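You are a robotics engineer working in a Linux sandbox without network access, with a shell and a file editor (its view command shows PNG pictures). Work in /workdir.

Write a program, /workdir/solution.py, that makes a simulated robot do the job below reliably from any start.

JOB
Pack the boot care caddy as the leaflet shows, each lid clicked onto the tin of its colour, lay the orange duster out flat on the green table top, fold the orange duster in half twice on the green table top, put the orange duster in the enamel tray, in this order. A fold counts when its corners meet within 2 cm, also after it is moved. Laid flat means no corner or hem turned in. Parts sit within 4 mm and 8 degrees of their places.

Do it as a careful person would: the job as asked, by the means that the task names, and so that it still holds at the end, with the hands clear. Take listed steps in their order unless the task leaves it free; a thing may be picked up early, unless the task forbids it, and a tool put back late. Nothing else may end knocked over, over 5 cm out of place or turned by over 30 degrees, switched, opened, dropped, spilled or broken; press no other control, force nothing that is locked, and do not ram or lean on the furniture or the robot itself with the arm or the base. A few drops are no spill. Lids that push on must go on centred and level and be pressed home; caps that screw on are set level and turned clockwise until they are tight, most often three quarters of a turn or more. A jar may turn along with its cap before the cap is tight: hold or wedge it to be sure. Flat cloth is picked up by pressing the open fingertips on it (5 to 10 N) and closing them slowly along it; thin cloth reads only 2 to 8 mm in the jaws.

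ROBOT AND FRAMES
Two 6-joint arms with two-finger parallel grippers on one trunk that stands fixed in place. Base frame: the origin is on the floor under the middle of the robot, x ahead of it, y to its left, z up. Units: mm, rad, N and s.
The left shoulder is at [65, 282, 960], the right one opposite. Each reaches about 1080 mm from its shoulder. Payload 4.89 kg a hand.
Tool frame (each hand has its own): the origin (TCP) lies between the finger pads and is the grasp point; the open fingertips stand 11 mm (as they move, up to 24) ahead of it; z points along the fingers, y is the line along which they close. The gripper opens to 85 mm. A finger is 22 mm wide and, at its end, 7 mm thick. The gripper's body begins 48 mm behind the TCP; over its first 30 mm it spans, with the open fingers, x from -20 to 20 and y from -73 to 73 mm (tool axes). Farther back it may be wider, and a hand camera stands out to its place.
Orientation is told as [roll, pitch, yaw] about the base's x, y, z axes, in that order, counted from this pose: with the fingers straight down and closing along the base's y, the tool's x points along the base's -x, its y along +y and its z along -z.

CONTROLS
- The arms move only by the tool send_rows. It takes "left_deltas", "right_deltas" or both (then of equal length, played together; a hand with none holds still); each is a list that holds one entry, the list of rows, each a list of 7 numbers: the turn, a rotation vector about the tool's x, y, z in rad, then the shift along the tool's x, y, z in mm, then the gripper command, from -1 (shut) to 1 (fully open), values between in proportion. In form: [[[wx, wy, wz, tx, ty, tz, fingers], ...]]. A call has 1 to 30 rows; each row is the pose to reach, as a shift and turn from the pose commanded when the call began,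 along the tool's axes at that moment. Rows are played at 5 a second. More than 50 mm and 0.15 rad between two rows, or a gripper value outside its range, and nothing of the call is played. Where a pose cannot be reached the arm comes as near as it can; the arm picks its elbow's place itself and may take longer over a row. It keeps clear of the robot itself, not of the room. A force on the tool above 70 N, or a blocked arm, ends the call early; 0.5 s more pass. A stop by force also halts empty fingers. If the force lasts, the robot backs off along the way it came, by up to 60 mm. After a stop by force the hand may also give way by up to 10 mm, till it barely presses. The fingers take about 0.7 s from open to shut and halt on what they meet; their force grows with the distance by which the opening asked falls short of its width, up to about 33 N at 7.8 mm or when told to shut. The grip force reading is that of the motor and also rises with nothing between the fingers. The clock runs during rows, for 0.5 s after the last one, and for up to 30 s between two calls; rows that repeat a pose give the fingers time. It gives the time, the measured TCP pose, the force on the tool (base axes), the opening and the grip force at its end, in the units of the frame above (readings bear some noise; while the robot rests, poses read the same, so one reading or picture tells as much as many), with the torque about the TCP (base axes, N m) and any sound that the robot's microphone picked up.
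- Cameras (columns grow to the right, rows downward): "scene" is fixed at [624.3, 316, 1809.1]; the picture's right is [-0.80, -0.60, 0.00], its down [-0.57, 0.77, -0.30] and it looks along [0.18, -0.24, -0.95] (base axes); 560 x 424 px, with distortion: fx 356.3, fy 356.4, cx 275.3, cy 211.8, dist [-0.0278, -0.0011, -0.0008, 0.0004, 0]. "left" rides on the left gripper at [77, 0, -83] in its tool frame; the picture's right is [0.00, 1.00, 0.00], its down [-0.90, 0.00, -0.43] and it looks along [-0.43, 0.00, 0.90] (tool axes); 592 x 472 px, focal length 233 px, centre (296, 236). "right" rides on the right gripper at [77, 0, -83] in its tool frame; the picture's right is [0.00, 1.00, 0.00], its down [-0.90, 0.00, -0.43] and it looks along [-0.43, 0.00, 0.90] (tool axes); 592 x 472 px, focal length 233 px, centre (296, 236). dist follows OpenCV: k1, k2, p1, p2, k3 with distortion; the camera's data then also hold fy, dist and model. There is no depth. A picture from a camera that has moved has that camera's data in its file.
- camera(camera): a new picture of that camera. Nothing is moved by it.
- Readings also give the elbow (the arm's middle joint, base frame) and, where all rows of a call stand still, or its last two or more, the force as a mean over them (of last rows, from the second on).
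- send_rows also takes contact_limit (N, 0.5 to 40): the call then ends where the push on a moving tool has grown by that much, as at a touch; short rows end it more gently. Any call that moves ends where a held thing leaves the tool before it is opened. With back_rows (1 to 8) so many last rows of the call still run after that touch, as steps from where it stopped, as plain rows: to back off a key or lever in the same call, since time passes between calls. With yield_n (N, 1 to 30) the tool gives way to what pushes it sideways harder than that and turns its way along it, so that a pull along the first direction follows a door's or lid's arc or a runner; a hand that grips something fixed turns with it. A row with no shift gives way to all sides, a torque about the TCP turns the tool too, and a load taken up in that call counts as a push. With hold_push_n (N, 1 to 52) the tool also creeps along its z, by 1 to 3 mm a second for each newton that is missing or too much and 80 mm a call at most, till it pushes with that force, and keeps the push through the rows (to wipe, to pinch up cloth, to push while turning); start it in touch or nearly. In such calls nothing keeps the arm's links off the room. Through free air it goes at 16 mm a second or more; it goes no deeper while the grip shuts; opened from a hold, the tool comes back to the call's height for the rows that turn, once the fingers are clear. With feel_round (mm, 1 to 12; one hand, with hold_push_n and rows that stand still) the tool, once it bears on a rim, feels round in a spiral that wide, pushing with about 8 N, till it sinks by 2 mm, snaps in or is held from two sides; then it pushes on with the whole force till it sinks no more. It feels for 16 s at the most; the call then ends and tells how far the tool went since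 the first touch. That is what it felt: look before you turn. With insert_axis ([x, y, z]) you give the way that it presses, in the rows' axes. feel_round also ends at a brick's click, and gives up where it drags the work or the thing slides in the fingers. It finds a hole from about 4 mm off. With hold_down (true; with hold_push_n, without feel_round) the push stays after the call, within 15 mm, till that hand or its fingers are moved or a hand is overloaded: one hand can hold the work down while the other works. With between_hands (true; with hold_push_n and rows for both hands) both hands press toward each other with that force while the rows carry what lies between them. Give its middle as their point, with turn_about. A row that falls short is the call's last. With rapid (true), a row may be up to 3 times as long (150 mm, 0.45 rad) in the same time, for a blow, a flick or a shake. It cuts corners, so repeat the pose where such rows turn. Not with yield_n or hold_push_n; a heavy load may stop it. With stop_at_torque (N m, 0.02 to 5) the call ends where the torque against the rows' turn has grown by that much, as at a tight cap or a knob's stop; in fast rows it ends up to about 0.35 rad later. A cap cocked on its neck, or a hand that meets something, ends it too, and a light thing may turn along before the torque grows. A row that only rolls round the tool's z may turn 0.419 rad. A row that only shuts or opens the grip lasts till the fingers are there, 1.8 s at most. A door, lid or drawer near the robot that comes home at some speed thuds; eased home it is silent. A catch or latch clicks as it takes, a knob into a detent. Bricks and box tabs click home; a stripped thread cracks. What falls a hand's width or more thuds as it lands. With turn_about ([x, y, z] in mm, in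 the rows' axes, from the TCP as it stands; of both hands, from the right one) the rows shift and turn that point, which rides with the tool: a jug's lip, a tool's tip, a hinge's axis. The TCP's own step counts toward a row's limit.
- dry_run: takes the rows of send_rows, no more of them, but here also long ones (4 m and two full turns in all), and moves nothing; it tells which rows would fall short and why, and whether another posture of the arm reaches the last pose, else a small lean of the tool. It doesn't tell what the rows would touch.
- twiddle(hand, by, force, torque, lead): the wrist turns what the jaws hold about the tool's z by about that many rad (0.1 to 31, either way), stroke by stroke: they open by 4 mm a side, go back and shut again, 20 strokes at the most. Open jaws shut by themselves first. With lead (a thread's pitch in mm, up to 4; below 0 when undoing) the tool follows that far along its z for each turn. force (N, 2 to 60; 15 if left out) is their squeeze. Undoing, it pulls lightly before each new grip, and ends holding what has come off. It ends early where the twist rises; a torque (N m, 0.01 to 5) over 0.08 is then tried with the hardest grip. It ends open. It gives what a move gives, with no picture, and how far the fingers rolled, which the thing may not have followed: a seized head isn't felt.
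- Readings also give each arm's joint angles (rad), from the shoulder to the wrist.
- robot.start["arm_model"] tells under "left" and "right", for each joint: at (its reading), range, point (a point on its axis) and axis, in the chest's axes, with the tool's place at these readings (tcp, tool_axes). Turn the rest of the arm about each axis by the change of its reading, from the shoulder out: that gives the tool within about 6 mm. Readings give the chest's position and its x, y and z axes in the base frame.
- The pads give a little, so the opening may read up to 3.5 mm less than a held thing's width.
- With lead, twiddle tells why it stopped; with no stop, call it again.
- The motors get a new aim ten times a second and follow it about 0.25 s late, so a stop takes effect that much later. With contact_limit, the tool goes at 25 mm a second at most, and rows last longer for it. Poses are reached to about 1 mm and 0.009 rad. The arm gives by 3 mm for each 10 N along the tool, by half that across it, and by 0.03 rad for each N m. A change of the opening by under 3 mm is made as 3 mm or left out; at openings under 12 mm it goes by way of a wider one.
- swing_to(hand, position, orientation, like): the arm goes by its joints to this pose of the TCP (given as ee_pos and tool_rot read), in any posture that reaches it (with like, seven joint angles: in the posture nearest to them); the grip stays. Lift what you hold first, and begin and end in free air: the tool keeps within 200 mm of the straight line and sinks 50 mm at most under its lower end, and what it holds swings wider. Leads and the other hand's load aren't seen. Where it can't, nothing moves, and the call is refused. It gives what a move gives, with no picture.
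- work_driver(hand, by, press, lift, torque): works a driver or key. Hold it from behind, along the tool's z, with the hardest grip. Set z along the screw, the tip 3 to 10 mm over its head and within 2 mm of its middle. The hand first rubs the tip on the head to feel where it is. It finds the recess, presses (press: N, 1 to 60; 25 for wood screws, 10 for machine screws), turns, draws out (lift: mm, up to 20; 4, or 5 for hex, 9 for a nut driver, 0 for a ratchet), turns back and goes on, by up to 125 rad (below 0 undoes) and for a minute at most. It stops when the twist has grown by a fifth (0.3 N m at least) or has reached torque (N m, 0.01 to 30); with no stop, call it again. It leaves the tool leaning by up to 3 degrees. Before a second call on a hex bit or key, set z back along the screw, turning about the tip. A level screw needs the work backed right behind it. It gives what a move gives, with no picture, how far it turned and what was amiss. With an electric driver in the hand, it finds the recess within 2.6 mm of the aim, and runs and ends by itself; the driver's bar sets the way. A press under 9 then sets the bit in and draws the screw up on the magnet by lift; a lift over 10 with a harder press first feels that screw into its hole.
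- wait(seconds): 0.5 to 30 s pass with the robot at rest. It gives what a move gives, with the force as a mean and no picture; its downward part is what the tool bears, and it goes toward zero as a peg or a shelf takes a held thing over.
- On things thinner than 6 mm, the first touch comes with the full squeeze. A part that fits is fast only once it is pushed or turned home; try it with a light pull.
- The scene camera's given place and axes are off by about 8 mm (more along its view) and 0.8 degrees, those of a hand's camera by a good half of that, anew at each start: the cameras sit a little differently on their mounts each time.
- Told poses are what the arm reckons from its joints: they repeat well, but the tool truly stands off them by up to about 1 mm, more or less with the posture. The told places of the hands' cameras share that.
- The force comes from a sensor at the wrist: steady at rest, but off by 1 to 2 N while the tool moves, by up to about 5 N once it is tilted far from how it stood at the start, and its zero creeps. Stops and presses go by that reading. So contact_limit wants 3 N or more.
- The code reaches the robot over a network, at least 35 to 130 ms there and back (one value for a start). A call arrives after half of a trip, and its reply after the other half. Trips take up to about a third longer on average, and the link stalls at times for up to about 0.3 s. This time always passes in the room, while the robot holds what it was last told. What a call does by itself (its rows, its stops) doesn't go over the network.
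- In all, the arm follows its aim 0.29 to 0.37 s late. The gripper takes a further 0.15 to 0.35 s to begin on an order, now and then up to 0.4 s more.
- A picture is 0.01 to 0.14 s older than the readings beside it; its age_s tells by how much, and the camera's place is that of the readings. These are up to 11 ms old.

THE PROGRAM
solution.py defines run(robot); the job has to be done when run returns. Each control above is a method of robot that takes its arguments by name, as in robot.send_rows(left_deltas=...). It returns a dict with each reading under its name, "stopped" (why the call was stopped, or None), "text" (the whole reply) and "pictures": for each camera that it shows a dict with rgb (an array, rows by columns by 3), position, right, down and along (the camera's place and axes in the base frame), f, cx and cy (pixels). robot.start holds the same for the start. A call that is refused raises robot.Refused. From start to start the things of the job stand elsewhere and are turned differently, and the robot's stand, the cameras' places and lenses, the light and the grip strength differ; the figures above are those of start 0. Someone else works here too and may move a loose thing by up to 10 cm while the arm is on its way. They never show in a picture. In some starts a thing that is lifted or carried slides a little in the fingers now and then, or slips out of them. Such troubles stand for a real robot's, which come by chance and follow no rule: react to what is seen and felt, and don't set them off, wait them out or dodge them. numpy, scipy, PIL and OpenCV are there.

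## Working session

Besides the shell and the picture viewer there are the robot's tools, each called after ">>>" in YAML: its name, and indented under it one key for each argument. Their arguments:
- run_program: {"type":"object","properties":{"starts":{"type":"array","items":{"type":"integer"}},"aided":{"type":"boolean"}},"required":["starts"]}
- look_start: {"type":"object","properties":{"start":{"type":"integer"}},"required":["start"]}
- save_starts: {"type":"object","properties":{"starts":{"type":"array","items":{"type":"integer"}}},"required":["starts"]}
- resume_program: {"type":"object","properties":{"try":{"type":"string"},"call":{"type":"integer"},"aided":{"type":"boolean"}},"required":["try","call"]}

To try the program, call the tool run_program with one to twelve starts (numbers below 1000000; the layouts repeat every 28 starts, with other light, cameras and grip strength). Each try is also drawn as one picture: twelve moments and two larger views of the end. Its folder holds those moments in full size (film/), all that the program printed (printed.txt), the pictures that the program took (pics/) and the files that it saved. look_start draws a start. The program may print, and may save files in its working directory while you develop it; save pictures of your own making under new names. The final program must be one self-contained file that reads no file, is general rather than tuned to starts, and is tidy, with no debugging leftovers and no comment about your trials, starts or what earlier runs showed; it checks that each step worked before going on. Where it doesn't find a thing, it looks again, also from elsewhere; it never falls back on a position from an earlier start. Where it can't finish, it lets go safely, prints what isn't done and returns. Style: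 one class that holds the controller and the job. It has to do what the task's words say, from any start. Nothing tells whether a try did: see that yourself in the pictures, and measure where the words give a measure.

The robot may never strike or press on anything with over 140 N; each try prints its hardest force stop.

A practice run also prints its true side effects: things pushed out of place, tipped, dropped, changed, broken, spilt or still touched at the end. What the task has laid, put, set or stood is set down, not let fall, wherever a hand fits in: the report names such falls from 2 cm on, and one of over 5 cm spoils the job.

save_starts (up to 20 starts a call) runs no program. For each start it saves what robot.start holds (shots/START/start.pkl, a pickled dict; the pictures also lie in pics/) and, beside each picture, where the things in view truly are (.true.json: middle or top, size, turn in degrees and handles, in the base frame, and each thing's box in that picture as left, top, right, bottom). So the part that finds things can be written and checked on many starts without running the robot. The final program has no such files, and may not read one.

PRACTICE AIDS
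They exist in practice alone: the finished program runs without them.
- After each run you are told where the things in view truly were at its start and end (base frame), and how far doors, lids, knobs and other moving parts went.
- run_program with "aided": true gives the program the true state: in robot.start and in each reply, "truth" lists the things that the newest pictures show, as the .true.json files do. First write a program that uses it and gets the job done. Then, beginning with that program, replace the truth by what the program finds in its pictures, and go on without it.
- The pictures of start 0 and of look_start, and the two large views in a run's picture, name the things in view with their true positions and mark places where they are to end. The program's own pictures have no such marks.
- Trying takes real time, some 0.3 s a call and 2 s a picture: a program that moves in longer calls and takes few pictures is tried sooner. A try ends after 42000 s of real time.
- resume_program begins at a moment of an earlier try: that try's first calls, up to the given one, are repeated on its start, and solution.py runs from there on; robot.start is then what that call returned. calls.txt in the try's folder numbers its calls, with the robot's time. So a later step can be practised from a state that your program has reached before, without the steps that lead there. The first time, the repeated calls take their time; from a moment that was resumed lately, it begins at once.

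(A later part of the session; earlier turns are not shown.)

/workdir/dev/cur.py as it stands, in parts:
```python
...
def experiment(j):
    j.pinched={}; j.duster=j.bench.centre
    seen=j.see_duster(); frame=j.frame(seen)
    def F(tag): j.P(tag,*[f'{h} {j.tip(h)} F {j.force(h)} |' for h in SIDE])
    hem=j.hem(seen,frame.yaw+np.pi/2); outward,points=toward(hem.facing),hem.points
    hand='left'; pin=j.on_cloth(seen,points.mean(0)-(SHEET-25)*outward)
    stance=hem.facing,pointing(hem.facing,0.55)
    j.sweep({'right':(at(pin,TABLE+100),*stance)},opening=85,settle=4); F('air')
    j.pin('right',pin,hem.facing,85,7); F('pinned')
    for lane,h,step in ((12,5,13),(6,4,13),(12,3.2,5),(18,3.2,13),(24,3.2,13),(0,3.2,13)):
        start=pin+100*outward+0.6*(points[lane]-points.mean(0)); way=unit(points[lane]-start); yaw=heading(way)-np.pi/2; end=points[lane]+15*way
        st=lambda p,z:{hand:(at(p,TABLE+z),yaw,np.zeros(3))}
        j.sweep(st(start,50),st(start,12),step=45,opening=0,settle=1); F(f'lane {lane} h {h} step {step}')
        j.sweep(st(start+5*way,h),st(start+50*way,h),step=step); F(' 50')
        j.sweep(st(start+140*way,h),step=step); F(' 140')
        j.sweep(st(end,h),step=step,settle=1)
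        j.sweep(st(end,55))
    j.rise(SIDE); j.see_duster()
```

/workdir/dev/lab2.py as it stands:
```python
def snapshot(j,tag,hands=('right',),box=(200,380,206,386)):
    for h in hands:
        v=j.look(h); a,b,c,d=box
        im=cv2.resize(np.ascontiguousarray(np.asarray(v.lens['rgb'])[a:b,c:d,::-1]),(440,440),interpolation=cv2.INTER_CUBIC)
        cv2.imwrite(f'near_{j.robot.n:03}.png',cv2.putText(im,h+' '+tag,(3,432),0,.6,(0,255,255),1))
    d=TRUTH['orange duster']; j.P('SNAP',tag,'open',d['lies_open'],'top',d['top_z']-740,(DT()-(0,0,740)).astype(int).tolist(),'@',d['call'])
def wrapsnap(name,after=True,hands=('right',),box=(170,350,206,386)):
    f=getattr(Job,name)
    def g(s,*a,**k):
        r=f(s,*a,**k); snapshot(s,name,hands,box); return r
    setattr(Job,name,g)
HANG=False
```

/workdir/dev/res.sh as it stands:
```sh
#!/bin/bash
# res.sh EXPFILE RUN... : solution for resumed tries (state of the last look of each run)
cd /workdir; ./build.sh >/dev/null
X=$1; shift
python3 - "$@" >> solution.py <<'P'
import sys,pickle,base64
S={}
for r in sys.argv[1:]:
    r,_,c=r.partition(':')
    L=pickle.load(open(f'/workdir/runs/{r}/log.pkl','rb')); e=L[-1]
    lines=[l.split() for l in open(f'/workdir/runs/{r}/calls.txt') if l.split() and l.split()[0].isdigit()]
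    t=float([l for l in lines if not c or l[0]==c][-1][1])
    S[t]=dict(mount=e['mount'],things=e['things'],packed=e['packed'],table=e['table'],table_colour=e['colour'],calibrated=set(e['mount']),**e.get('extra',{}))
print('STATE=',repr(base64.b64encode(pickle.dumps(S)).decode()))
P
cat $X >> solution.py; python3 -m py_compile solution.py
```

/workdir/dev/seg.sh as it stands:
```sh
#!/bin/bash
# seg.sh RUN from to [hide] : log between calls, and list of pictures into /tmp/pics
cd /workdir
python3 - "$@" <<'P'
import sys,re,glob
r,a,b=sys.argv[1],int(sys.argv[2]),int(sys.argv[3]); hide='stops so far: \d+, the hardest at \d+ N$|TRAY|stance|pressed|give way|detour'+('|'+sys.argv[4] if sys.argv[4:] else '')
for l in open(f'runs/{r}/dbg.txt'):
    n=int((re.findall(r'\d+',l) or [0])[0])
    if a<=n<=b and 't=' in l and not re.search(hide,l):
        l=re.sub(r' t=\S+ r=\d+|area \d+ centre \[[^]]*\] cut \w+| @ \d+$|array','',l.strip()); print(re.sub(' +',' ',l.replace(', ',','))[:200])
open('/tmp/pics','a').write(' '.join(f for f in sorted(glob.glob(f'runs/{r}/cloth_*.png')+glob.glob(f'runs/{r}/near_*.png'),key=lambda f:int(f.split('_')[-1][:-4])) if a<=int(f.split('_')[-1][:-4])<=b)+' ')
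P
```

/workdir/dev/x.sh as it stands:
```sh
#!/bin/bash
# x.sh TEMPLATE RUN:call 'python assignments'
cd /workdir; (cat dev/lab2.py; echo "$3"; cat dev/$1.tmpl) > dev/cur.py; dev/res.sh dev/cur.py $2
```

>>> resume_program:
  try: "068_start225"
  call: 240
  aided: true

```text
start 225: the program ran to its end; ended at 545 s after 41 calls; force stops 0; side effects: none; picture: runs/072_start225/film.png
truly, at the start (base frame, mm): boot care caddy middle [957.0, 293.0, 753.0], turned -122.0 degrees; black polish tin middle [697.0, 294.0, 757.0], turned -1.0 degrees; red polish tin middle [669.0, 92.0, 757.0], turned -62.0 degrees; green polish tin middle [748.0, 166.0, 757.0], turned -89.0 degrees; black shoe brush middle [810.0, 232.0, 757.0], turned -88.0 degrees; yellow shoe brush middle [769.0, 386.0, 757.0], turned -92.0 degrees; leather oil bottle middle [864.0, 10.0, 777.0], turned 19.0 degrees; black tin lid middle [677.0, 193.0, 746.0], turned -95.0 degrees; red tin lid middle [643.0, 383.0, 746.0], turned -79.0 degrees; green tin lid middle [763.0, -64.0, 746.0], turned -130.0 degrees; orange duster middle [938.0, -393.0, 763.0], its own corners [[994.0, -317.0, 747.0], [1004.0, -378.0, 753.0], [832.0, -404.0, 741.0], [897.0, -298.0, 745.0]], 27% lying open; green table top top [850.0, -260.0, 740.0], turned -90.0 degrees; tray top [727.0, -347.0, 744.0], turned -91.0 degrees; enamel tray middle [727.0, -347.0, 752.0], turned -91.0 degrees
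truly, at the end (base frame, mm): boot care caddy middle [963.0, 302.0, 753.0], turned -122.0 degrees; black polish tin middle [1029.0, 368.0, 769.0], turned 9.0 degrees; red polish tin middle [993.0, 311.0, 769.0], turned -52.0 degrees; green polish tin middle [958.0, 252.0, 769.0], turned -78.0 degrees; black shoe brush middle [963.0, 373.0, 769.0], turned 59.0 degrees; yellow shoe brush middle [901.0, 270.0, 769.0], turned -122.0 degrees; leather oil bottle middle [927.0, 203.0, 789.0], turned 82.0 degrees; black tin lid middle [1029.0, 368.0, 783.0], turned -71.0 degrees; red tin lid middle [993.0, 311.0, 783.0], turned -81.0 degrees; green tin lid middle [958.0, 252.0, 783.0], turned -90.0 degrees; orange duster middle [744.0, -7.0, 741.0], its own corners [[894.0, 136.0, 742.0], [602.0, 140.0, 743.0], [596.0, -154.0, 741.0], [891.0, -150.0, 741.0]], 98% lying open; green table top top [850.0, -260.0, 740.0], turned -90.0 degrees; tray top [727.0, -347.0, 744.0], turned -91.0 degrees; enamel tray middle [727.0, -347.0, 752.0], turned -91.0 degrees
```

```bash
cd /workdir; rm -f /tmp/pics; dev/seg.sh 072_start225 0 400 'side|site|glided' 2>/dev/null
```

```text
2 CLOTH open 0.98 top 753.0 [[894,136,742],[600,136,743],[596,-154,741],[891,-150,741]]
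3 air left [743.9 -0.8 966.8] F [-0.4 0.2 -0.3] | right [ 742.9 -130. 839.1] F [-1.3 0.3 -0.8] |
7 pinned
7 pinned left [743.6 -0.4 967.1] F [-0.7 -0.1 0. ] | right [ 743.3 -122.6 734.9] F [-2.6 1.8 6.7] |
8 lane 12 h 5 step 13 left [744.6 -29. 751.8] F [-0.9 0.2 0.2] | right [ 743.3 -122.6 734.9] F [-2.7 1.3 7. ] |
9 50 left [744.6 20.2 745.8] F [-0.1 -0.3 -0.2] | right [ 743.3 -122.5 734.9] F [-2.4 1.4 6.8] |
10 140 left [747. 110.1 744.6] F [-0.6 -0.3 -0.3] | right [ 743.3 -122.5 734.9] F [-2.6 1.2 6.9] |
13 lane 6 h 4 step 13 left [789.2 -29.9 751.6] F [-0.4 0. -0.2] | right [ 743.5 -122.6 734.9] F [-2.3 1.9 6.9] |
14 50 left [798.5 18.7 744.2] F [-0.5 -0.2 -0.1] | right [ 743.4 -122.6 734.8] F [-2.6 0.8 7. ] |
15 140 left [813.9 107.5 743.7] F [-0.5 -0.4 -0.6] | right [ 743.4 -122.6 734.8] F [-2.4 0.9 6.9] |
18 lane 12 h 3.2 step 5 left [744.9 -30.3 752.6] F [-0.5 0.3 0.1] | right [ 743.5 -122.6 734.8] F [-2. 1.3 6.6] |
19 50 left [744.8 20.6 743.1] F [-0.5 -0.3 -0.5] | right [ 743.5 -122.6 734.8] F [-2.4 1.3 6.5] |
20 140 left [746. 110.6 742.5] F [-0.3 -0.2 -0.6] | right [ 743.5 -122.6 734.8] F [-2.5 1.1 7.2] |
23 lane 18 h 3.2 step 13 left [699.7 -29.7 751.6] F [-0.1 0.3 0.4] | right [ 743.5 -122.6 734.8] F [-2.4 1.5 7. ] |
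24 50 left [691.4 20. 743.6] F [-0.4 -0.3 -0.2] | right [ 743.5 -122.6 734.8] F [-2.2 1.1 6.3] |
25 140 left [678.7 109.7 743.2] F [-0.2 -0.3 -0.5] | right [ 743.5 -122.6 734.9] F [-2.2 1.4 6.3] |
28 lane 24 h 3.2 step 13 left [655.7 -28.6 752.4] F [-0.1 0.2 -0.1] | right [ 743.5 -122.7 734.8] F [-2.4 1.6 7.4] |
29 50 left [639.3 18.8 743. ] F [-0.2 0. -0.2] | right [ 743.5 -122.6 734.8] F [-2.5 1.2 6.9] |
30 140 left [611. 104.8 743.7] F [-0.4 -0.3 -0.2] | right [ 743.5 -122.6 734.8] F [-2.4 1. 6.1] |
33 lane 0 h 3.2 step 13 left [834.6 -31.2 750.3] F [-0.5 0.1 0.2] | right [ 743.6 -122.7 734.9] F [-2.4 1.7 6.5] |
34 50 left [850.4 16.5 744.1] F [-0.3 -0.2 -0.1] | right [ 743.6 -122.6 734.8] F [-2.7 0.9 6.7] |
35 140 left [880.9 101.1 742.5] F [-0.4 -0.4 -0.2] | right [ 743.6 -122.6 734.8] F [-2.4 1.3 6.9] |
41 CLOTH open 0.98 top 753.0 [[894,136,742],[602,140,743],[596,-154,741],[891,-150,741]]
```

```bash
cd /workdir && sed -i 's/for lane,h,step in .*/for lane,h,step in LANES:/' dev/x31.tmpl && sed -i 's/        j.sweep(st(end,55))/        j.sweep(st(end,55)); j.look("right"); j.dbg_cloth(None)/' dev/x31.tmpl && dev/x.sh x31 "068_start225:240" 'LANES=((12,2.2,13),(18,1.5,13),(24,0.8,13),(12,0,13))'
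```

```text
(no output)
```

>>> resume_program:
  try: "068_start225"
  call: 240
  aided: true

```text
start 225: the program ran to its end; ended at 521 s after 35 calls; force stops 0; side effects: none; picture: runs/073_start225/film.png
truly, at the start (base frame, mm): boot care caddy middle [957.0, 293.0, 753.0], turned -122.0 degrees; black polish tin middle [697.0, 294.0, 757.0], turned -1.0 degrees; red polish tin middle [669.0, 92.0, 757.0], turned -62.0 degrees; green polish tin middle [748.0, 166.0, 757.0], turned -89.0 degrees; black shoe brush middle [810.0, 232.0, 757.0], turned -88.0 degrees; yellow shoe brush middle [769.0, 386.0, 757.0], turned -92.0 degrees; leather oil bottle middle [864.0, 10.0, 777.0], turned 19.0 degrees; black tin lid middle [677.0, 193.0, 746.0], turned -95.0 degrees; red tin lid middle [643.0, 383.0, 746.0], turned -79.0 degrees; green tin lid middle [763.0, -64.0, 746.0], turned -130.0 degrees; orange duster middle [938.0, -393.0, 763.0], its own corners [[994.0, -317.0, 747.0], [1004.0, -378.0, 753.0], [832.0, -404.0, 741.0], [897.0, -298.0, 745.0]], 27% lying open; green table top top [850.0, -260.0, 740.0], turned -90.0 degrees; tray top [727.0, -347.0, 744.0], turned -91.0 degrees; enamel tray middle [727.0, -347.0, 752.0], turned -91.0 degrees
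truly, at the end (base frame, mm): boot care caddy middle [958.0, 293.0, 753.0], turned -122.0 degrees; black polish tin middle [1025.0, 359.0, 769.0], turned 9.0 degrees; red polish tin middle [988.0, 302.0, 769.0], turned -52.0 degrees; green polish tin middle [954.0, 243.0, 769.0], turned -79.0 degrees; black shoe brush middle [958.0, 364.0, 769.0], turned 59.0 degrees; yellow shoe brush middle [897.0, 261.0, 769.0], turned -122.0 degrees; leather oil bottle middle [923.0, 193.0, 789.0], turned 81.0 degrees; black tin lid middle [1025.0, 359.0, 783.0], turned -71.0 degrees; red tin lid middle [988.0, 302.0, 783.0], turned -81.0 degrees; green tin lid middle [954.0, 243.0, 783.0], turned -91.0 degrees; orange duster middle [740.0, -1.0, 742.0], its own corners [[876.0, 146.0, 742.0], [596.0, 142.0, 744.0], [598.0, -140.0, 741.0], [885.0, -141.0, 741.0]], 93% lying open; green table top top [850.0, -260.0, 740.0], turned -90.0 degrees; tray top [727.0, -347.0, 744.0], turned -91.0 degrees; enamel tray middle [727.0, -347.0, 752.0], turned -91.0 degrees
```

```bash
cd /workdir; rm -f /tmp/pics; dev/seg.sh 073_start225 0 400 'side|site|glided' 2>/dev/null
```

```text
2 CLOTH open 0.98 top 753.0 [[894,136,742],[600,136,743],[596,-154,741],[891,-150,741]]
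3 air left [743.9 -0.8 966.8] F [-0.4 0.2 -0.3] | right [ 742.9 -130. 839.1] F [-1.3 0.3 -0.8] |
7 pinned
7 pinned left [743.6 -0.4 967.1] F [-0.7 -0.1 0. ] | right [ 743.3 -122.6 734.9] F [-2.6 1.8 6.7] |
8 lane 12 h 2.2 step 13 left [744.6 -29. 751.8] F [-0.9 0.2 0.2] | right [ 743.3 -122.6 734.9] F [-2.7 1.3 7. ] |
9 50 left [744.6 20.1 742.8] F [-0.1 -0.3 -0.1] | right [ 743.3 -122.5 734.9] F [-2.5 1.5 6.9] |
10 140 left [747.3 110.4 742.9] F [-0.6 -0.3 -0.4] | right [ 743.3 -122.5 734.9] F [-2.5 1. 6.7] |
13 CLOTH None open 0.98 top 753.0 [[894,136,742],[600,136,743],[596,-154,741],[891,-150,741]]
14 lane 18 h 1.5 step 13 left [699.7 -28.8 751.9] F [-0.4 0. 0. ] | right [ 743.4 -122.6 734.8] F [-2.4 1.6 6.7] |
15 50 left [691.8 20.7 741.3] F [-0.8 -0.5 0. ] | right [ 743.4 -122.6 734.8] F [-2.3 1.1 6.8] |
16 140 left [678.3 108.3 741.5] F [-0.3 -0.3 -0.3] | right [ 743.4 -122.6 734.8] F [-2.3 1.3 7. ] |
19 CLOTH None open 0.99 top 753.0 [[894,138,742],[601,140,743],[596,-151,741],[890,-149,741]]
20 lane 24 h 0.8 step 13 left [656. -29.1 751.9] F [-0.4 0.2 0.1] | right [ 743.4 -122.6 734.8] F [-2.8 1.4 7.2] |
21 50 left [639.3 18.9 741.2] F [-0.4 -0.3 -0.4] | right [ 743.4 -122.6 734.8] F [-2.4 1.5 6.9] |
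22 140 left [611.3 104.2 740.7] F [ 0.2 -1.5 1.9] | right [ 743.5 -122.4 734.8] F [-2.3 1.7 6.9] |
25 CLOTH None open 0.94 top 753.0 [[881,140,742],[591,142,744],[599,-137,741],[887,-144,741]]
26 lane 12 h 0 step 13 left [745.2 -29.5 751.7] F [-0.5 0.2 0.3] | right [ 743.6 -122.6 734.8] F [-2.4 2.3 6.7] |
27 50 left [744.9 19.9 740.7] F [-0.4 -2.1 2. ] | right [ 743.5 -122.3 734.8] F [-1.7 1.9 6.8] |
28 140 left [746.5 111.1 740.6] F [-0.6 -1.8 1.7] | right [ 743.5 -122.3 734.8] F [-2.3 1.8 6.8] |
31 CLOTH None open 0.93 top 753.0 [[876,146,742],[596,142,744],[598,-140,741],[885,-141,741]]
35 CLOTH open 0.93 top 753.0 [[876,146,742],[596,142,744],[598,-140,741],[885,-141,741]]
```

```bash
cd /workdir; ls; wc -l src/*.py; cat src/a_head.py src/b_motion.py
```

```text
__pycache__
build.sh
dev
mont.py
pics
runs
shots
solution.py
src
src_ctx11
start0
v
   213 src/a_head.py
   197 src/b_motion.py
   258 src/c_vision.py
   161 src/d_survey.py
   259 src/e_caddy.py
   999 src/f_cloth.py
    19 src/y_run.py
   120 src/z_debug.py
  2226 total
"""Packs the boot care caddy, then flattens and folds the duster and lays it in the tray."""
import itertools
from types import SimpleNamespace

import cv2
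import numpy as np
from scipy import ndimage
from scipy.optimize import least_squares
from scipy.spatial.transform import Rotation

TABLE, TABLE_DEPTH = 740.0, 520.0
UP = np.array([0.0, 0.0, 1.0])
DOWNWARD = np.diag([-1.0, 1.0, -1.0])
SIDE, OTHER = {"left": 1, "right": -1}, {"left": "right", "right": "left"}
LENS = np.array([77.0, 0.0, -83.0])

# Half length, half width and height of each shape, whose frame sits in the middle of its foot.
SIZE = {"caddy": (125, 58, 26), "tin": (25, 25, 34), "lid": (28.5, 28.5, 12),
        "brush": (48, 14, 34), "bottle": (14, 14, 75), "tray": (100, 95, 25)}
# Where the foot of each part belongs in the caddy's frame, in the order of the leaflet.
SEATS = {"black tin": (-92, 22, 12), "red tin": (-24, 22, 12), "green tin": (44, 22, 12),
         "black lid": (-92, 22, 38), "red lid": (-24, 22, 38), "green lid": (44, 22, 38),
         "black brush": (-62, -35, 12), "yellow brush": (62, -35, 12), "oil bottle": (103, 22, 12)}
# Height of the fingertips over the foot of a part when it is gripped.
GRIP_HEIGHT = {"tin": 18, "lid": 2, "brush": 19, "bottle": 27}
CADDY, TRAY = "wooden caddy", "white tray"
# The length of the duster's side.
SHEET = 300.0
# How often the duster is looked at and worked on before it is given up.
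ROUNDS = 40
# The bottle's outline as radius and height, from its foot to the top of its cap.
BOTTLE = np.array([(0, 0.9), (14, 0.9), (14, 15.3), (14, 44), (13.8, 51), (8.8, 62.5), (8.8, 73.6), (0, 73.6)])


def unit(v):
    return v / np.maximum(np.linalg.norm(v, axis=-1, keepdims=True), 1e-9)


def turn(vector):
    return Rotation.from_rotvec(vector).as_matrix()


def spin(angle):
    return turn(angle * UP)


def wrap(angle):
    return (angle + np.pi) % (2 * np.pi) - np.pi


def snap(angle, base, parts=4):
    """The nearest to an angle of the headings that divide the circle into equal parts, starting at base."""
    return angle + wrap(parts * (base - angle)) / parts


def heading(v):
    return np.arctan2(v[1], v[0])


def ramp(x, low, high):
    return np.clip((x - low) / (high - low), 0, 1)


def toward(angle):
    return np.array([np.cos(angle), np.sin(angle)])


def patch(xs, ys):
    """Points that cover a level rectangle."""
    return np.array(list(itertools.product(np.linspace(*xs, 7), np.linspace(*ys, 7))))


def depth_in(rim, place):
    """How far a place lies within an outline."""
    return cv2.pointPolygonTest(rim.astype(np.float32), tuple(map(float, place)), True)


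def at(xy, z):
    return np.array([xy[0], xy[1], z], float)


def shape_of(name):
    return name.split()[-1]


def circle(radius, z, count, centre=(0, 0)):
    """Points on a level circle, with their tangents."""
    angles = (np.arange(count) + 0.5) * 2 * np.pi / count
    out = np.stack([np.cos(angles), np.sin(angles), 0 * angles], 1)
    return at(centre, z) + radius * out, np.cross(UP, out)


def stretch(a, b, count):
    """Points along a straight edge, short of its ends, with their tangents."""
    a, b = np.asarray(a, float), np.asarray(b, float)
    share = (np.arange(count)[:, None] + 1) / (count + 1)
    return a + share * (b - a), np.tile(unit(b - a), (count, 1))


def rectangle(half_x, half_y, z, gap, centre=(0, 0)):
    """The four sides of a level rectangle, counter-clockwise."""
    corners = [at(centre, z) + (sx * half_x, sy * half_y, 0) for sx, sy in ((-1, -1), (1, -1), (1, 1), (-1, 1))]
    return [stretch(a, b, max(4, int(np.linalg.norm(b - a) / gap)))
            for a, b in zip(corners, corners[1:] + corners[:1])]


def distance_to(shape, points, hollow=False):
    """Signed distance from points, given in a shape's frame, to its bounding solid or to the walls of that."""
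    half_x, half_y, height = SIZE[shape]
    if half_x == half_y:
        radius = np.interp(points[..., 2], *BOTTLE[4:7].T[::-1]) if shape == "bottle" else half_x
        sides = [np.hypot(points[..., 0], points[..., 1]) - radius]
    else:
        sides = [abs(points[..., 0]) - half_x, abs(points[..., 1]) - half_y]
    if hollow:
        sides = [abs(np.max(sides, 0) + 6) - 6]
    sides = np.stack(sides + [abs(points[..., 2] - height / 2) - height / 2])
    return np.linalg.norm(np.maximum(sides, 0), axis=0) + np.minimum(sides.max(0), 0)


def outline(name, eye):
    """Edges of a thing as seen from eye: points, tangents and whether they brighten outward."""
    shape, edges = shape_of(name), []
    if shape == "lid":
        edges = [(*circle(16.75, 12, 36), 1), (*circle(20.3, 12, 36), -1)]
    elif shape == "tin":
        far = np.linalg.norm(eye) > 170
        edges = [(*circle(24.6, 34, 48), -1)] + [(*circle(22.15, 34, 48), 1)] * int(far and name != "green tin")
    elif name == "black brush":
        edges = [(*side, 0) for side in rectangle(46.7, 13.2, 33.8, 4) for _ in range(3 if side[1][0, 1] else 1)]
    elif shape == "brush":
        for top, low in zip(rectangle(47.5, 13.7, 33.3, 4), rectangle(47.7, 14, 20, 4)):
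            facing = np.cross(top[1][0], UP) @ (eye - top[0][0]) > 0
            side = top if not facing else (low[0][::2], low[1][::2])
            edges += [(*side, 0)] * (3 if side[1][0, 1] else 1)
    elif shape == "tray":
        for top, low in zip(rectangle(100, 95, 25, 8), rectangle(100, 95, 1, 8)):
            points, tangents = low if np.cross(top[1][0], UP) @ (eye - top[0][0]) > 0 else top
            edges += [(points[2:-2], tangents[2:-2], -1)]
    elif shape == "caddy":
        for top, low in zip(rectangle(125.2, 58.2, 26, 6), rectangle(125, 58, 0, 12)):
            facing = np.cross(top[1][0], UP) @ (eye - top[0][0]) > 0
            edges += [(*top, 0)] + [(*low, 0)] * int(facing)
        for part, seat in SEATS.items():
            if shape_of(part) == "brush":
                edges += [(*side, 0) for side in rectangle(48.8, 14.85, 26, 6, seat)]
            elif shape_of(part) != "lid":
                radius = SIZE[shape_of(part)][0] * 1.012 + 0.35
                edges += [(*circle(radius, 26, int(radius * 1.2), seat), 0)]
    else:
        rim, tangents = circle(1, 0, 28)
        facing = []
        for (r0, z0), (r1, z1) in zip(BOTTLE, BOTTLE[1:]):
            facing.append((z1 - z0) * (rim @ eye - r0) - (r1 - r0) * (eye[2] - z0) > 0)
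            limb = (r0 + (r1 - r0) * (eye[2] - z0) / (z1 - z0)) / np.hypot(*eye[:2]) if z1 > z0 else 2
            for side in (-1, 1) if abs(limb) < 1 else ():
                out = spin(heading(eye) + side * np.arccos(limb))[:, 0]
                edges += [(*stretch(r0 * out + z0 * UP, r1 * out + z1 * UP, int((z1 - z0) / 3)), 0)]
        for (r, z), below, above in zip(BOTTLE[1:], facing, facing[1:]):
            shown = (below != above) | (below & (z in BOTTLE[[2, 3, 5], 1]))
            edges += [((r * rim + z * UP)[shown], tangents[shown], 0)]
    points, tangents = (np.concatenate([edge[k] for edge in edges]) for k in (0, 1))
    return points, tangents, np.concatenate([np.full(len(edge[0]), edge[2]) for edge in edges])


def fingertip(width):
    """How far the fingertips stand ahead of the TCP at this opening."""
    return np.sqrt(57.0 ** 2 - (width / 2 - 5) ** 2) - 31.9


def hand_hulls(width):
    """Corners of convex pieces that together cover the gripper, in the tool frame."""
    tip, half = fingertip(width), width / 2
    pieces = [[(11, half, tip), (11, half + 7, tip), (11, half, tip - 38), (11, half + 11, tip - 33)],
              [(14, half + 2, tip - 38), (14, half + 24, tip - 33), (20, half, tip - 46),
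               (20, 8, -58), (14, half + 30, tip - 52), (14, max(half + 31, 50), -62)]]
    hulls = [np.array([(sx * x, side * y, z) for x, y, z in piece for sx in (-1, 1)], float)
             for piece in pieces for side in (-1, 1)]
    return hulls + [np.array(list(itertools.product((-30, 30), (-36, 36), (-70, -54))), float)]


def tool_axes(yaw, pitch=0.0):
    """Fingers down, the camera's side facing away from yaw; pitch leans the fingertips toward yaw."""
    return spin(yaw) @ turn((0, -pitch, 0)) @ DOWNWARD


def pointing(direction, lean):
    """The rotation vector that leans downward fingers so far toward a heading."""
    return lean * np.cross(at(toward(direction), 0), UP)


def split(axes):
    """The level rotation vector and the yaw that make up a tool's orientation."""
    sideways = np.cross(-UP, axes[:, 2])
    lean = unit(sideways) * np.arctan2(np.linalg.norm(sideways), -axes[2, 2])
    return lean, heading(-(turn(-lean) @ axes)[:, 0])


def compose(outer, inner):
    return outer[0] + outer[1] @ inner[0], outer[1] @ inner[1]


def invert(pose):
    return -pose[0] @ pose[1], pose[1].T


def raised(pose, by):
    return pose[0] + by * UP, pose[1]


class Job:
    """The controller and the job."""

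    def __init__(self, robot):
        self.robot = robot
        self.state = dict(robot.start)
        self.opening = {hand: 85.0 for hand in SIDE}
        self.table_colour, self.mount, self.calibrated = {}, {}, set()
        self.heard = []
        self.things, self.packed = {}, []
        self.table = None
        self.packer = "left"
        self.pinched = {}
        self.largest, self.tried = 0.0, []
        self.ground = self.bench = self.duster = self.loose = None
        self.lifts, self.misses = itertools.count(), 0

    # ---------------------------------------------------------------- moving

    def pose(self, hand):
        axes = Rotation.from_euler("xyz", self.state[hand + "_tool_rot"]).as_matrix() @ DOWNWARD
        return np.array(self.state[hand + "_ee_pos"], float), axes

    def width(self, hand):
        return float(np.clip(self.state[hand + "_width"], 0, 85))

    def force(self, hand):
        return np.array(self.state[hand + "_contact_force"], float)

    def shoulder(self, hand):
        return np.array(self.state["chest position"]) + (60, 420 * SIDE[hand], 0)

    def posture(self, hand, pose):
        """The stretch from shoulder to wrist, the arm's heading and the wrist's roll and bend for a tool pose."""
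        position, axes = pose
        x, y, z = position - 242 * axes[:, 2] - self.shoulder(hand)
        radius = np.sqrt(max(x * x + y * y - 133.5 ** 2, 1))
        bearing = np.arctan2(y, x) + SIDE[hand] * np.arctan2(133.5, radius)
        cos, sin = np.cos(bearing), np.sin(bearing)
        link = axes.T @ (-sin, cos, 0)
        link = np.array([-link[1], link[0], 0]) / max(np.hypot(link[0], link[1]), 1e-6)
        offset = 100 * axes @ link
        out = offset[0] * cos + offset[1] * sin
        reach = np.hypot(radius - out, z - offset[2])
        forearm = np.arccos(np.clip((reach ** 2 + 392 ** 2 - 425 ** 2) / (2 * 392 * reach), -1, 1))
        bend = np.arctan2(radius - out, z - offset[2]) + forearm + np.arctan2(offset[2], out)
        return reach, bearing, np.arctan2(link[1], -link[0]), bend

    def reaches(self, hand, pose, margin=0):
        reach, _, roll, bend = self.posture(hand, pose)
        return 170 < reach < 811 - margin and abs(roll) < 2.75 and bend < 4.68

    def limbs(self, hand, pose):
        """Balls that cover the forearm, wrist and hand at a tool pose, as centres and radii."""
        position, axes = pose
        bearing = spin(self.posture(hand, pose)[1])
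        inward = -SIDE[hand] * bearing[:, 1]
        link = unit(np.cross(axes[:, 2], bearing[:, 1])) * np.sign(-axes[2, 2])
        third = position - 242 * axes[:, 2]
        second = third - 100 * link
        first = second - 127 * inward
        span = first - self.shoulder(hand)
        length = min(np.linalg.norm(span), 816)
        along = (length ** 2 + 425 ** 2 - 392 ** 2) / (2 * length)
        elbow = (self.shoulder(hand) + along * unit(span)
                 + np.sqrt(max(425 ** 2 - along ** 2, 0)) * np.cross(unit(span), bearing[:, 1]))
        pieces = [(elbow, first, 46), (first - 20 * inward, second, 48), (second - 20 * link, third, 48),
                  (third - 20 * axes[:, 2], position - 80 * axes[:, 2], 48),
                  (position + axes @ (0, -35, -40), position + axes @ (0, 35, -40), 25),
                  (position + axes @ (40, 0, -110), position + axes @ LENS, 32)]
        return (np.concatenate([np.linspace(a, b, 8) for a, b, _ in pieces]),
                np.repeat([radius for *_, radius in pieces], 8))

    def gap(self, poses):
        """The room between the two arms at these tool poses; a hand without one stays where it is."""
        (left, left_radii), (right, right_radii) = (self.limbs(hand, poses.get(hand) or self.pose(hand)) for hand in SIDE)
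        return (np.linalg.norm(left[:, None] - right, axis=-1) - left_radii[:, None] - right_radii).min()

    def passable(self, tracks):
        """Tells whether the arms keep clear of each other along these tracks."""
        least = min(12, self.gap({}) - 3)
        return all(self.gap({hand: row[:2] for hand, row in zip(tracks, rows)}) >= least for rows in zip(*tracks.values()))

    def dodge(self, hand, track):
        """A free hand's track, bent round the other arm where it is high enough; it ends as near to its goal as it can."""
        rows = [(*self.pose(hand), track[0][2])] + track
        for size, angle in itertools.product((45, 90, 160, 260), (0, 0.8, -0.8, 1.6, -1.6, 2.4, -2.4)):
            offset = at(size * toward(SIDE[hand] * (np.pi / 2 + angle)), 0)
            poses = self.route(hand, [(position + ramp(position[2] - TABLE, 45, 130) * offset, axes) for position, axes, _ in rows], 49)
            if self.passable({hand: poses}) and all(
                    pose[0][2] < TABLE + 50 or not self.table or self.room(pose, 85, self.things) > 0 for pose in poses):
                back = self.path(hand, poses[-1], track[-1][:2], 25)
                poses += itertools.takewhile(lambda pose: self.gap({hand: pose}) > 16, back)
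                self.P('dodge', hand, size, angle, poses[-1][0] - track[-1][0])  #DBG
                return [(*pose, track[-1][2]) for pose in poses + poses[-1:] * 2]
        raise RuntimeError("the arms would meet")

    def path(self, hand, start, goal, step=45.0):
        """Poses from start to goal, turning the way round that the wrist allows."""
        (lean0, yaw0), (lean1, yaw1) = split(start[1]), split(goal[1])
        (bearing0, roll0), (bearing1, roll1) = self.posture(hand, start)[1:3], self.posture(hand, goal)[1:3]
        likely = wrap(bearing1 - bearing0) - (roll1 - roll0)
        swing = likely + wrap(yaw1 - yaw0 - likely)
        count = int(max(np.linalg.norm(goal[0] - start[0]) / step,
                        np.hypot(swing, np.linalg.norm(lean1 - lean0)) / 0.135)) + 1
        poses = []
        for share in np.arange(1, count + 1) / count:
            position = start[0] + share * (goal[0] - start[0])
            axes = turn(lean0 + share * (lean1 - lean0)) @ tool_axes(yaw0 + share * swing)
            poses.append((position, axes))
        return poses

    def within_reach(self, hand, pose):
        """The pose, drawn toward the shoulder as far as the arm needs."""
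        inward = unit((self.shoulder(hand) - pose[0]) * (1, 1, 0))
        for _ in range(3):
            pose = pose[0] + inward * max(self.posture(hand, pose)[0] - 812, 0), pose[1]
        return pose

    def subdivide(self, tracks):
        """The tracks, with rows put in wherever a step is longer than the robot takes."""
        fine = {hand: [(*self.pose(hand), None)] for hand in tracks}
        for rows in zip(*tracks.values()):
            steps = [(*done[-1][:2], row[0] - done[-1][0], Rotation.from_matrix(row[1] @ done[-1][1].T).as_rotvec(), row[2])
                     for done, row in zip(fine.values(), rows)]
            count = 1 + int(max(max(np.linalg.norm(step[2]) / 49.5, np.linalg.norm(step[3]) / 0.147) for step in steps))
            for done, (position, axes, shift, twist, opening) in zip(fine.values(), steps):
                done += [(position + share * shift, turn(share * twist) @ axes, opening) for share in np.arange(1, count + 1) / count]
        return {hand: track[1:] for hand, track in fine.items()}

    def play(self, tracks, **options):
        """Plays each hand's list of (position, axes, opening); tells why it stopped early, if it did."""
        count = max(map(len, tracks.values()))
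        tracks = self.subdivide({hand: track + track[-1:] * (count - len(track)) for hand, track in tracks.items()})
        if not self.passable(tracks):
            if options or any(hand in self.pinched for hand in tracks):
                raise RuntimeError("the arms would meet")
            return any([self.play({hand: self.dodge(hand, track)}) for hand, track in tracks.items()])
        origins = {hand: self.pose(hand) for hand in SIDE}
        for first in range(0, max(map(len, tracks.values())), 30):
            deltas = {}
            for hand, track in tracks.items():
                rows, (origin, frame) = track[first:first + 30], origins[hand]
                deltas[hand + "_deltas"] = [[[*Rotation.from_matrix(frame.T @ axes).as_rotvec().tolist(),
                                              *((position - origin) @ frame).tolist(), 2 * opening / 85 - 1]
                                             for position, axes, opening in rows]]
                origins[hand], self.opening[hand] = rows[-1][:2], rows[-1][2]
            self.state.update(self.robot.send_rows(**deltas, **options))
            self.heard += [line for line in self.state["text"].splitlines() if line.startswith("heard")]
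            if self.state["stopped"]:
                break
        return self.state["stopped"]

    def route(self, hand, goals, step=45.0):
        poses = [self.pose(hand)]
        for goal in goals:
            poses += self.path(hand, poses[-1], goal, step)
        rows = poses[:1]
        for pose in poses[1:]:
            rows += self.path(hand, rows[-1], self.within_reach(hand, pose), 49.0)
        return rows[1:]

    def move(self, hand, *goals, opening=None, step=45.0, settle=0, **options):
        opening = self.opening[hand] if opening is None else float(opening)
        track = [(*pose, opening) for pose in self.route(hand, goals, step)]
        return self.play({hand: track + track[-1:] * settle}, **options)

    def grip(self, hand, opening, rows=2):
        return self.play({hand: [(*self.pose(hand), float(opening))] * rows})

    def travel(self, hand, goal, height, **options):
        """Goes to a pose with the TCP no lower than height while it moves sideways."""
        here = self.pose(hand)
        goals = [raised(here, height - here[0][2])] if here[0][2] < height - 2 else []
        goals += [raised(goal, height - goal[0][2])] if goal[0][2] < height - 2 else []
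        return self.move(hand, *goals, goal, **options)

    def press(self, hand, force, rows, **options):
        """Pushes straight down with this force."""
        position, axes = self.pose(hand)
        return self.play({hand: [(position, axes, self.opening[hand])] * rows},
                         hold_push_n=force, insert_axis=(-UP @ axes).tolist(), **options)

    def park(self, hand):
        """Takes a hand out of the way, high up in front of its own shoulder."""
        place = at(self.shoulder(hand) + (400, 0, 0), TABLE + 290)
        if np.linalg.norm(self.pose(hand)[0] - place) > 20:
            self.travel(hand, (place, tool_axes(0)), TABLE + 160)

    def room(self, pose, opening, things):
        """How much room the hand has at a pose, from these things and from the leaflets behind the table."""
        hulls = hand_hulls(opening)
        local = np.concatenate([((hull[:, None] + hull) / 2)[np.triu_indices(len(hull))] for hull in hulls] + [[LENS]])
        points = pose[0] + local @ pose[1].T
        girth = np.where(np.arange(len(points)) == len(points) - 1, 30, 0)
        gaps = [self.table.back - 35 + 0.25 * (points[:, 2] - TABLE) - points @ self.table.axes[:, 1]]
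        gaps += [distance_to(shape_of(name), (points - position) @ axes, name == TRAY) for name, (position, axes) in things.items()
                 if np.linalg.norm(position[:2] - pose[0][:2]) < 130 + SIZE[shape_of(name)][0]]
        return (np.min(gaps, 0) - girth).min()
```

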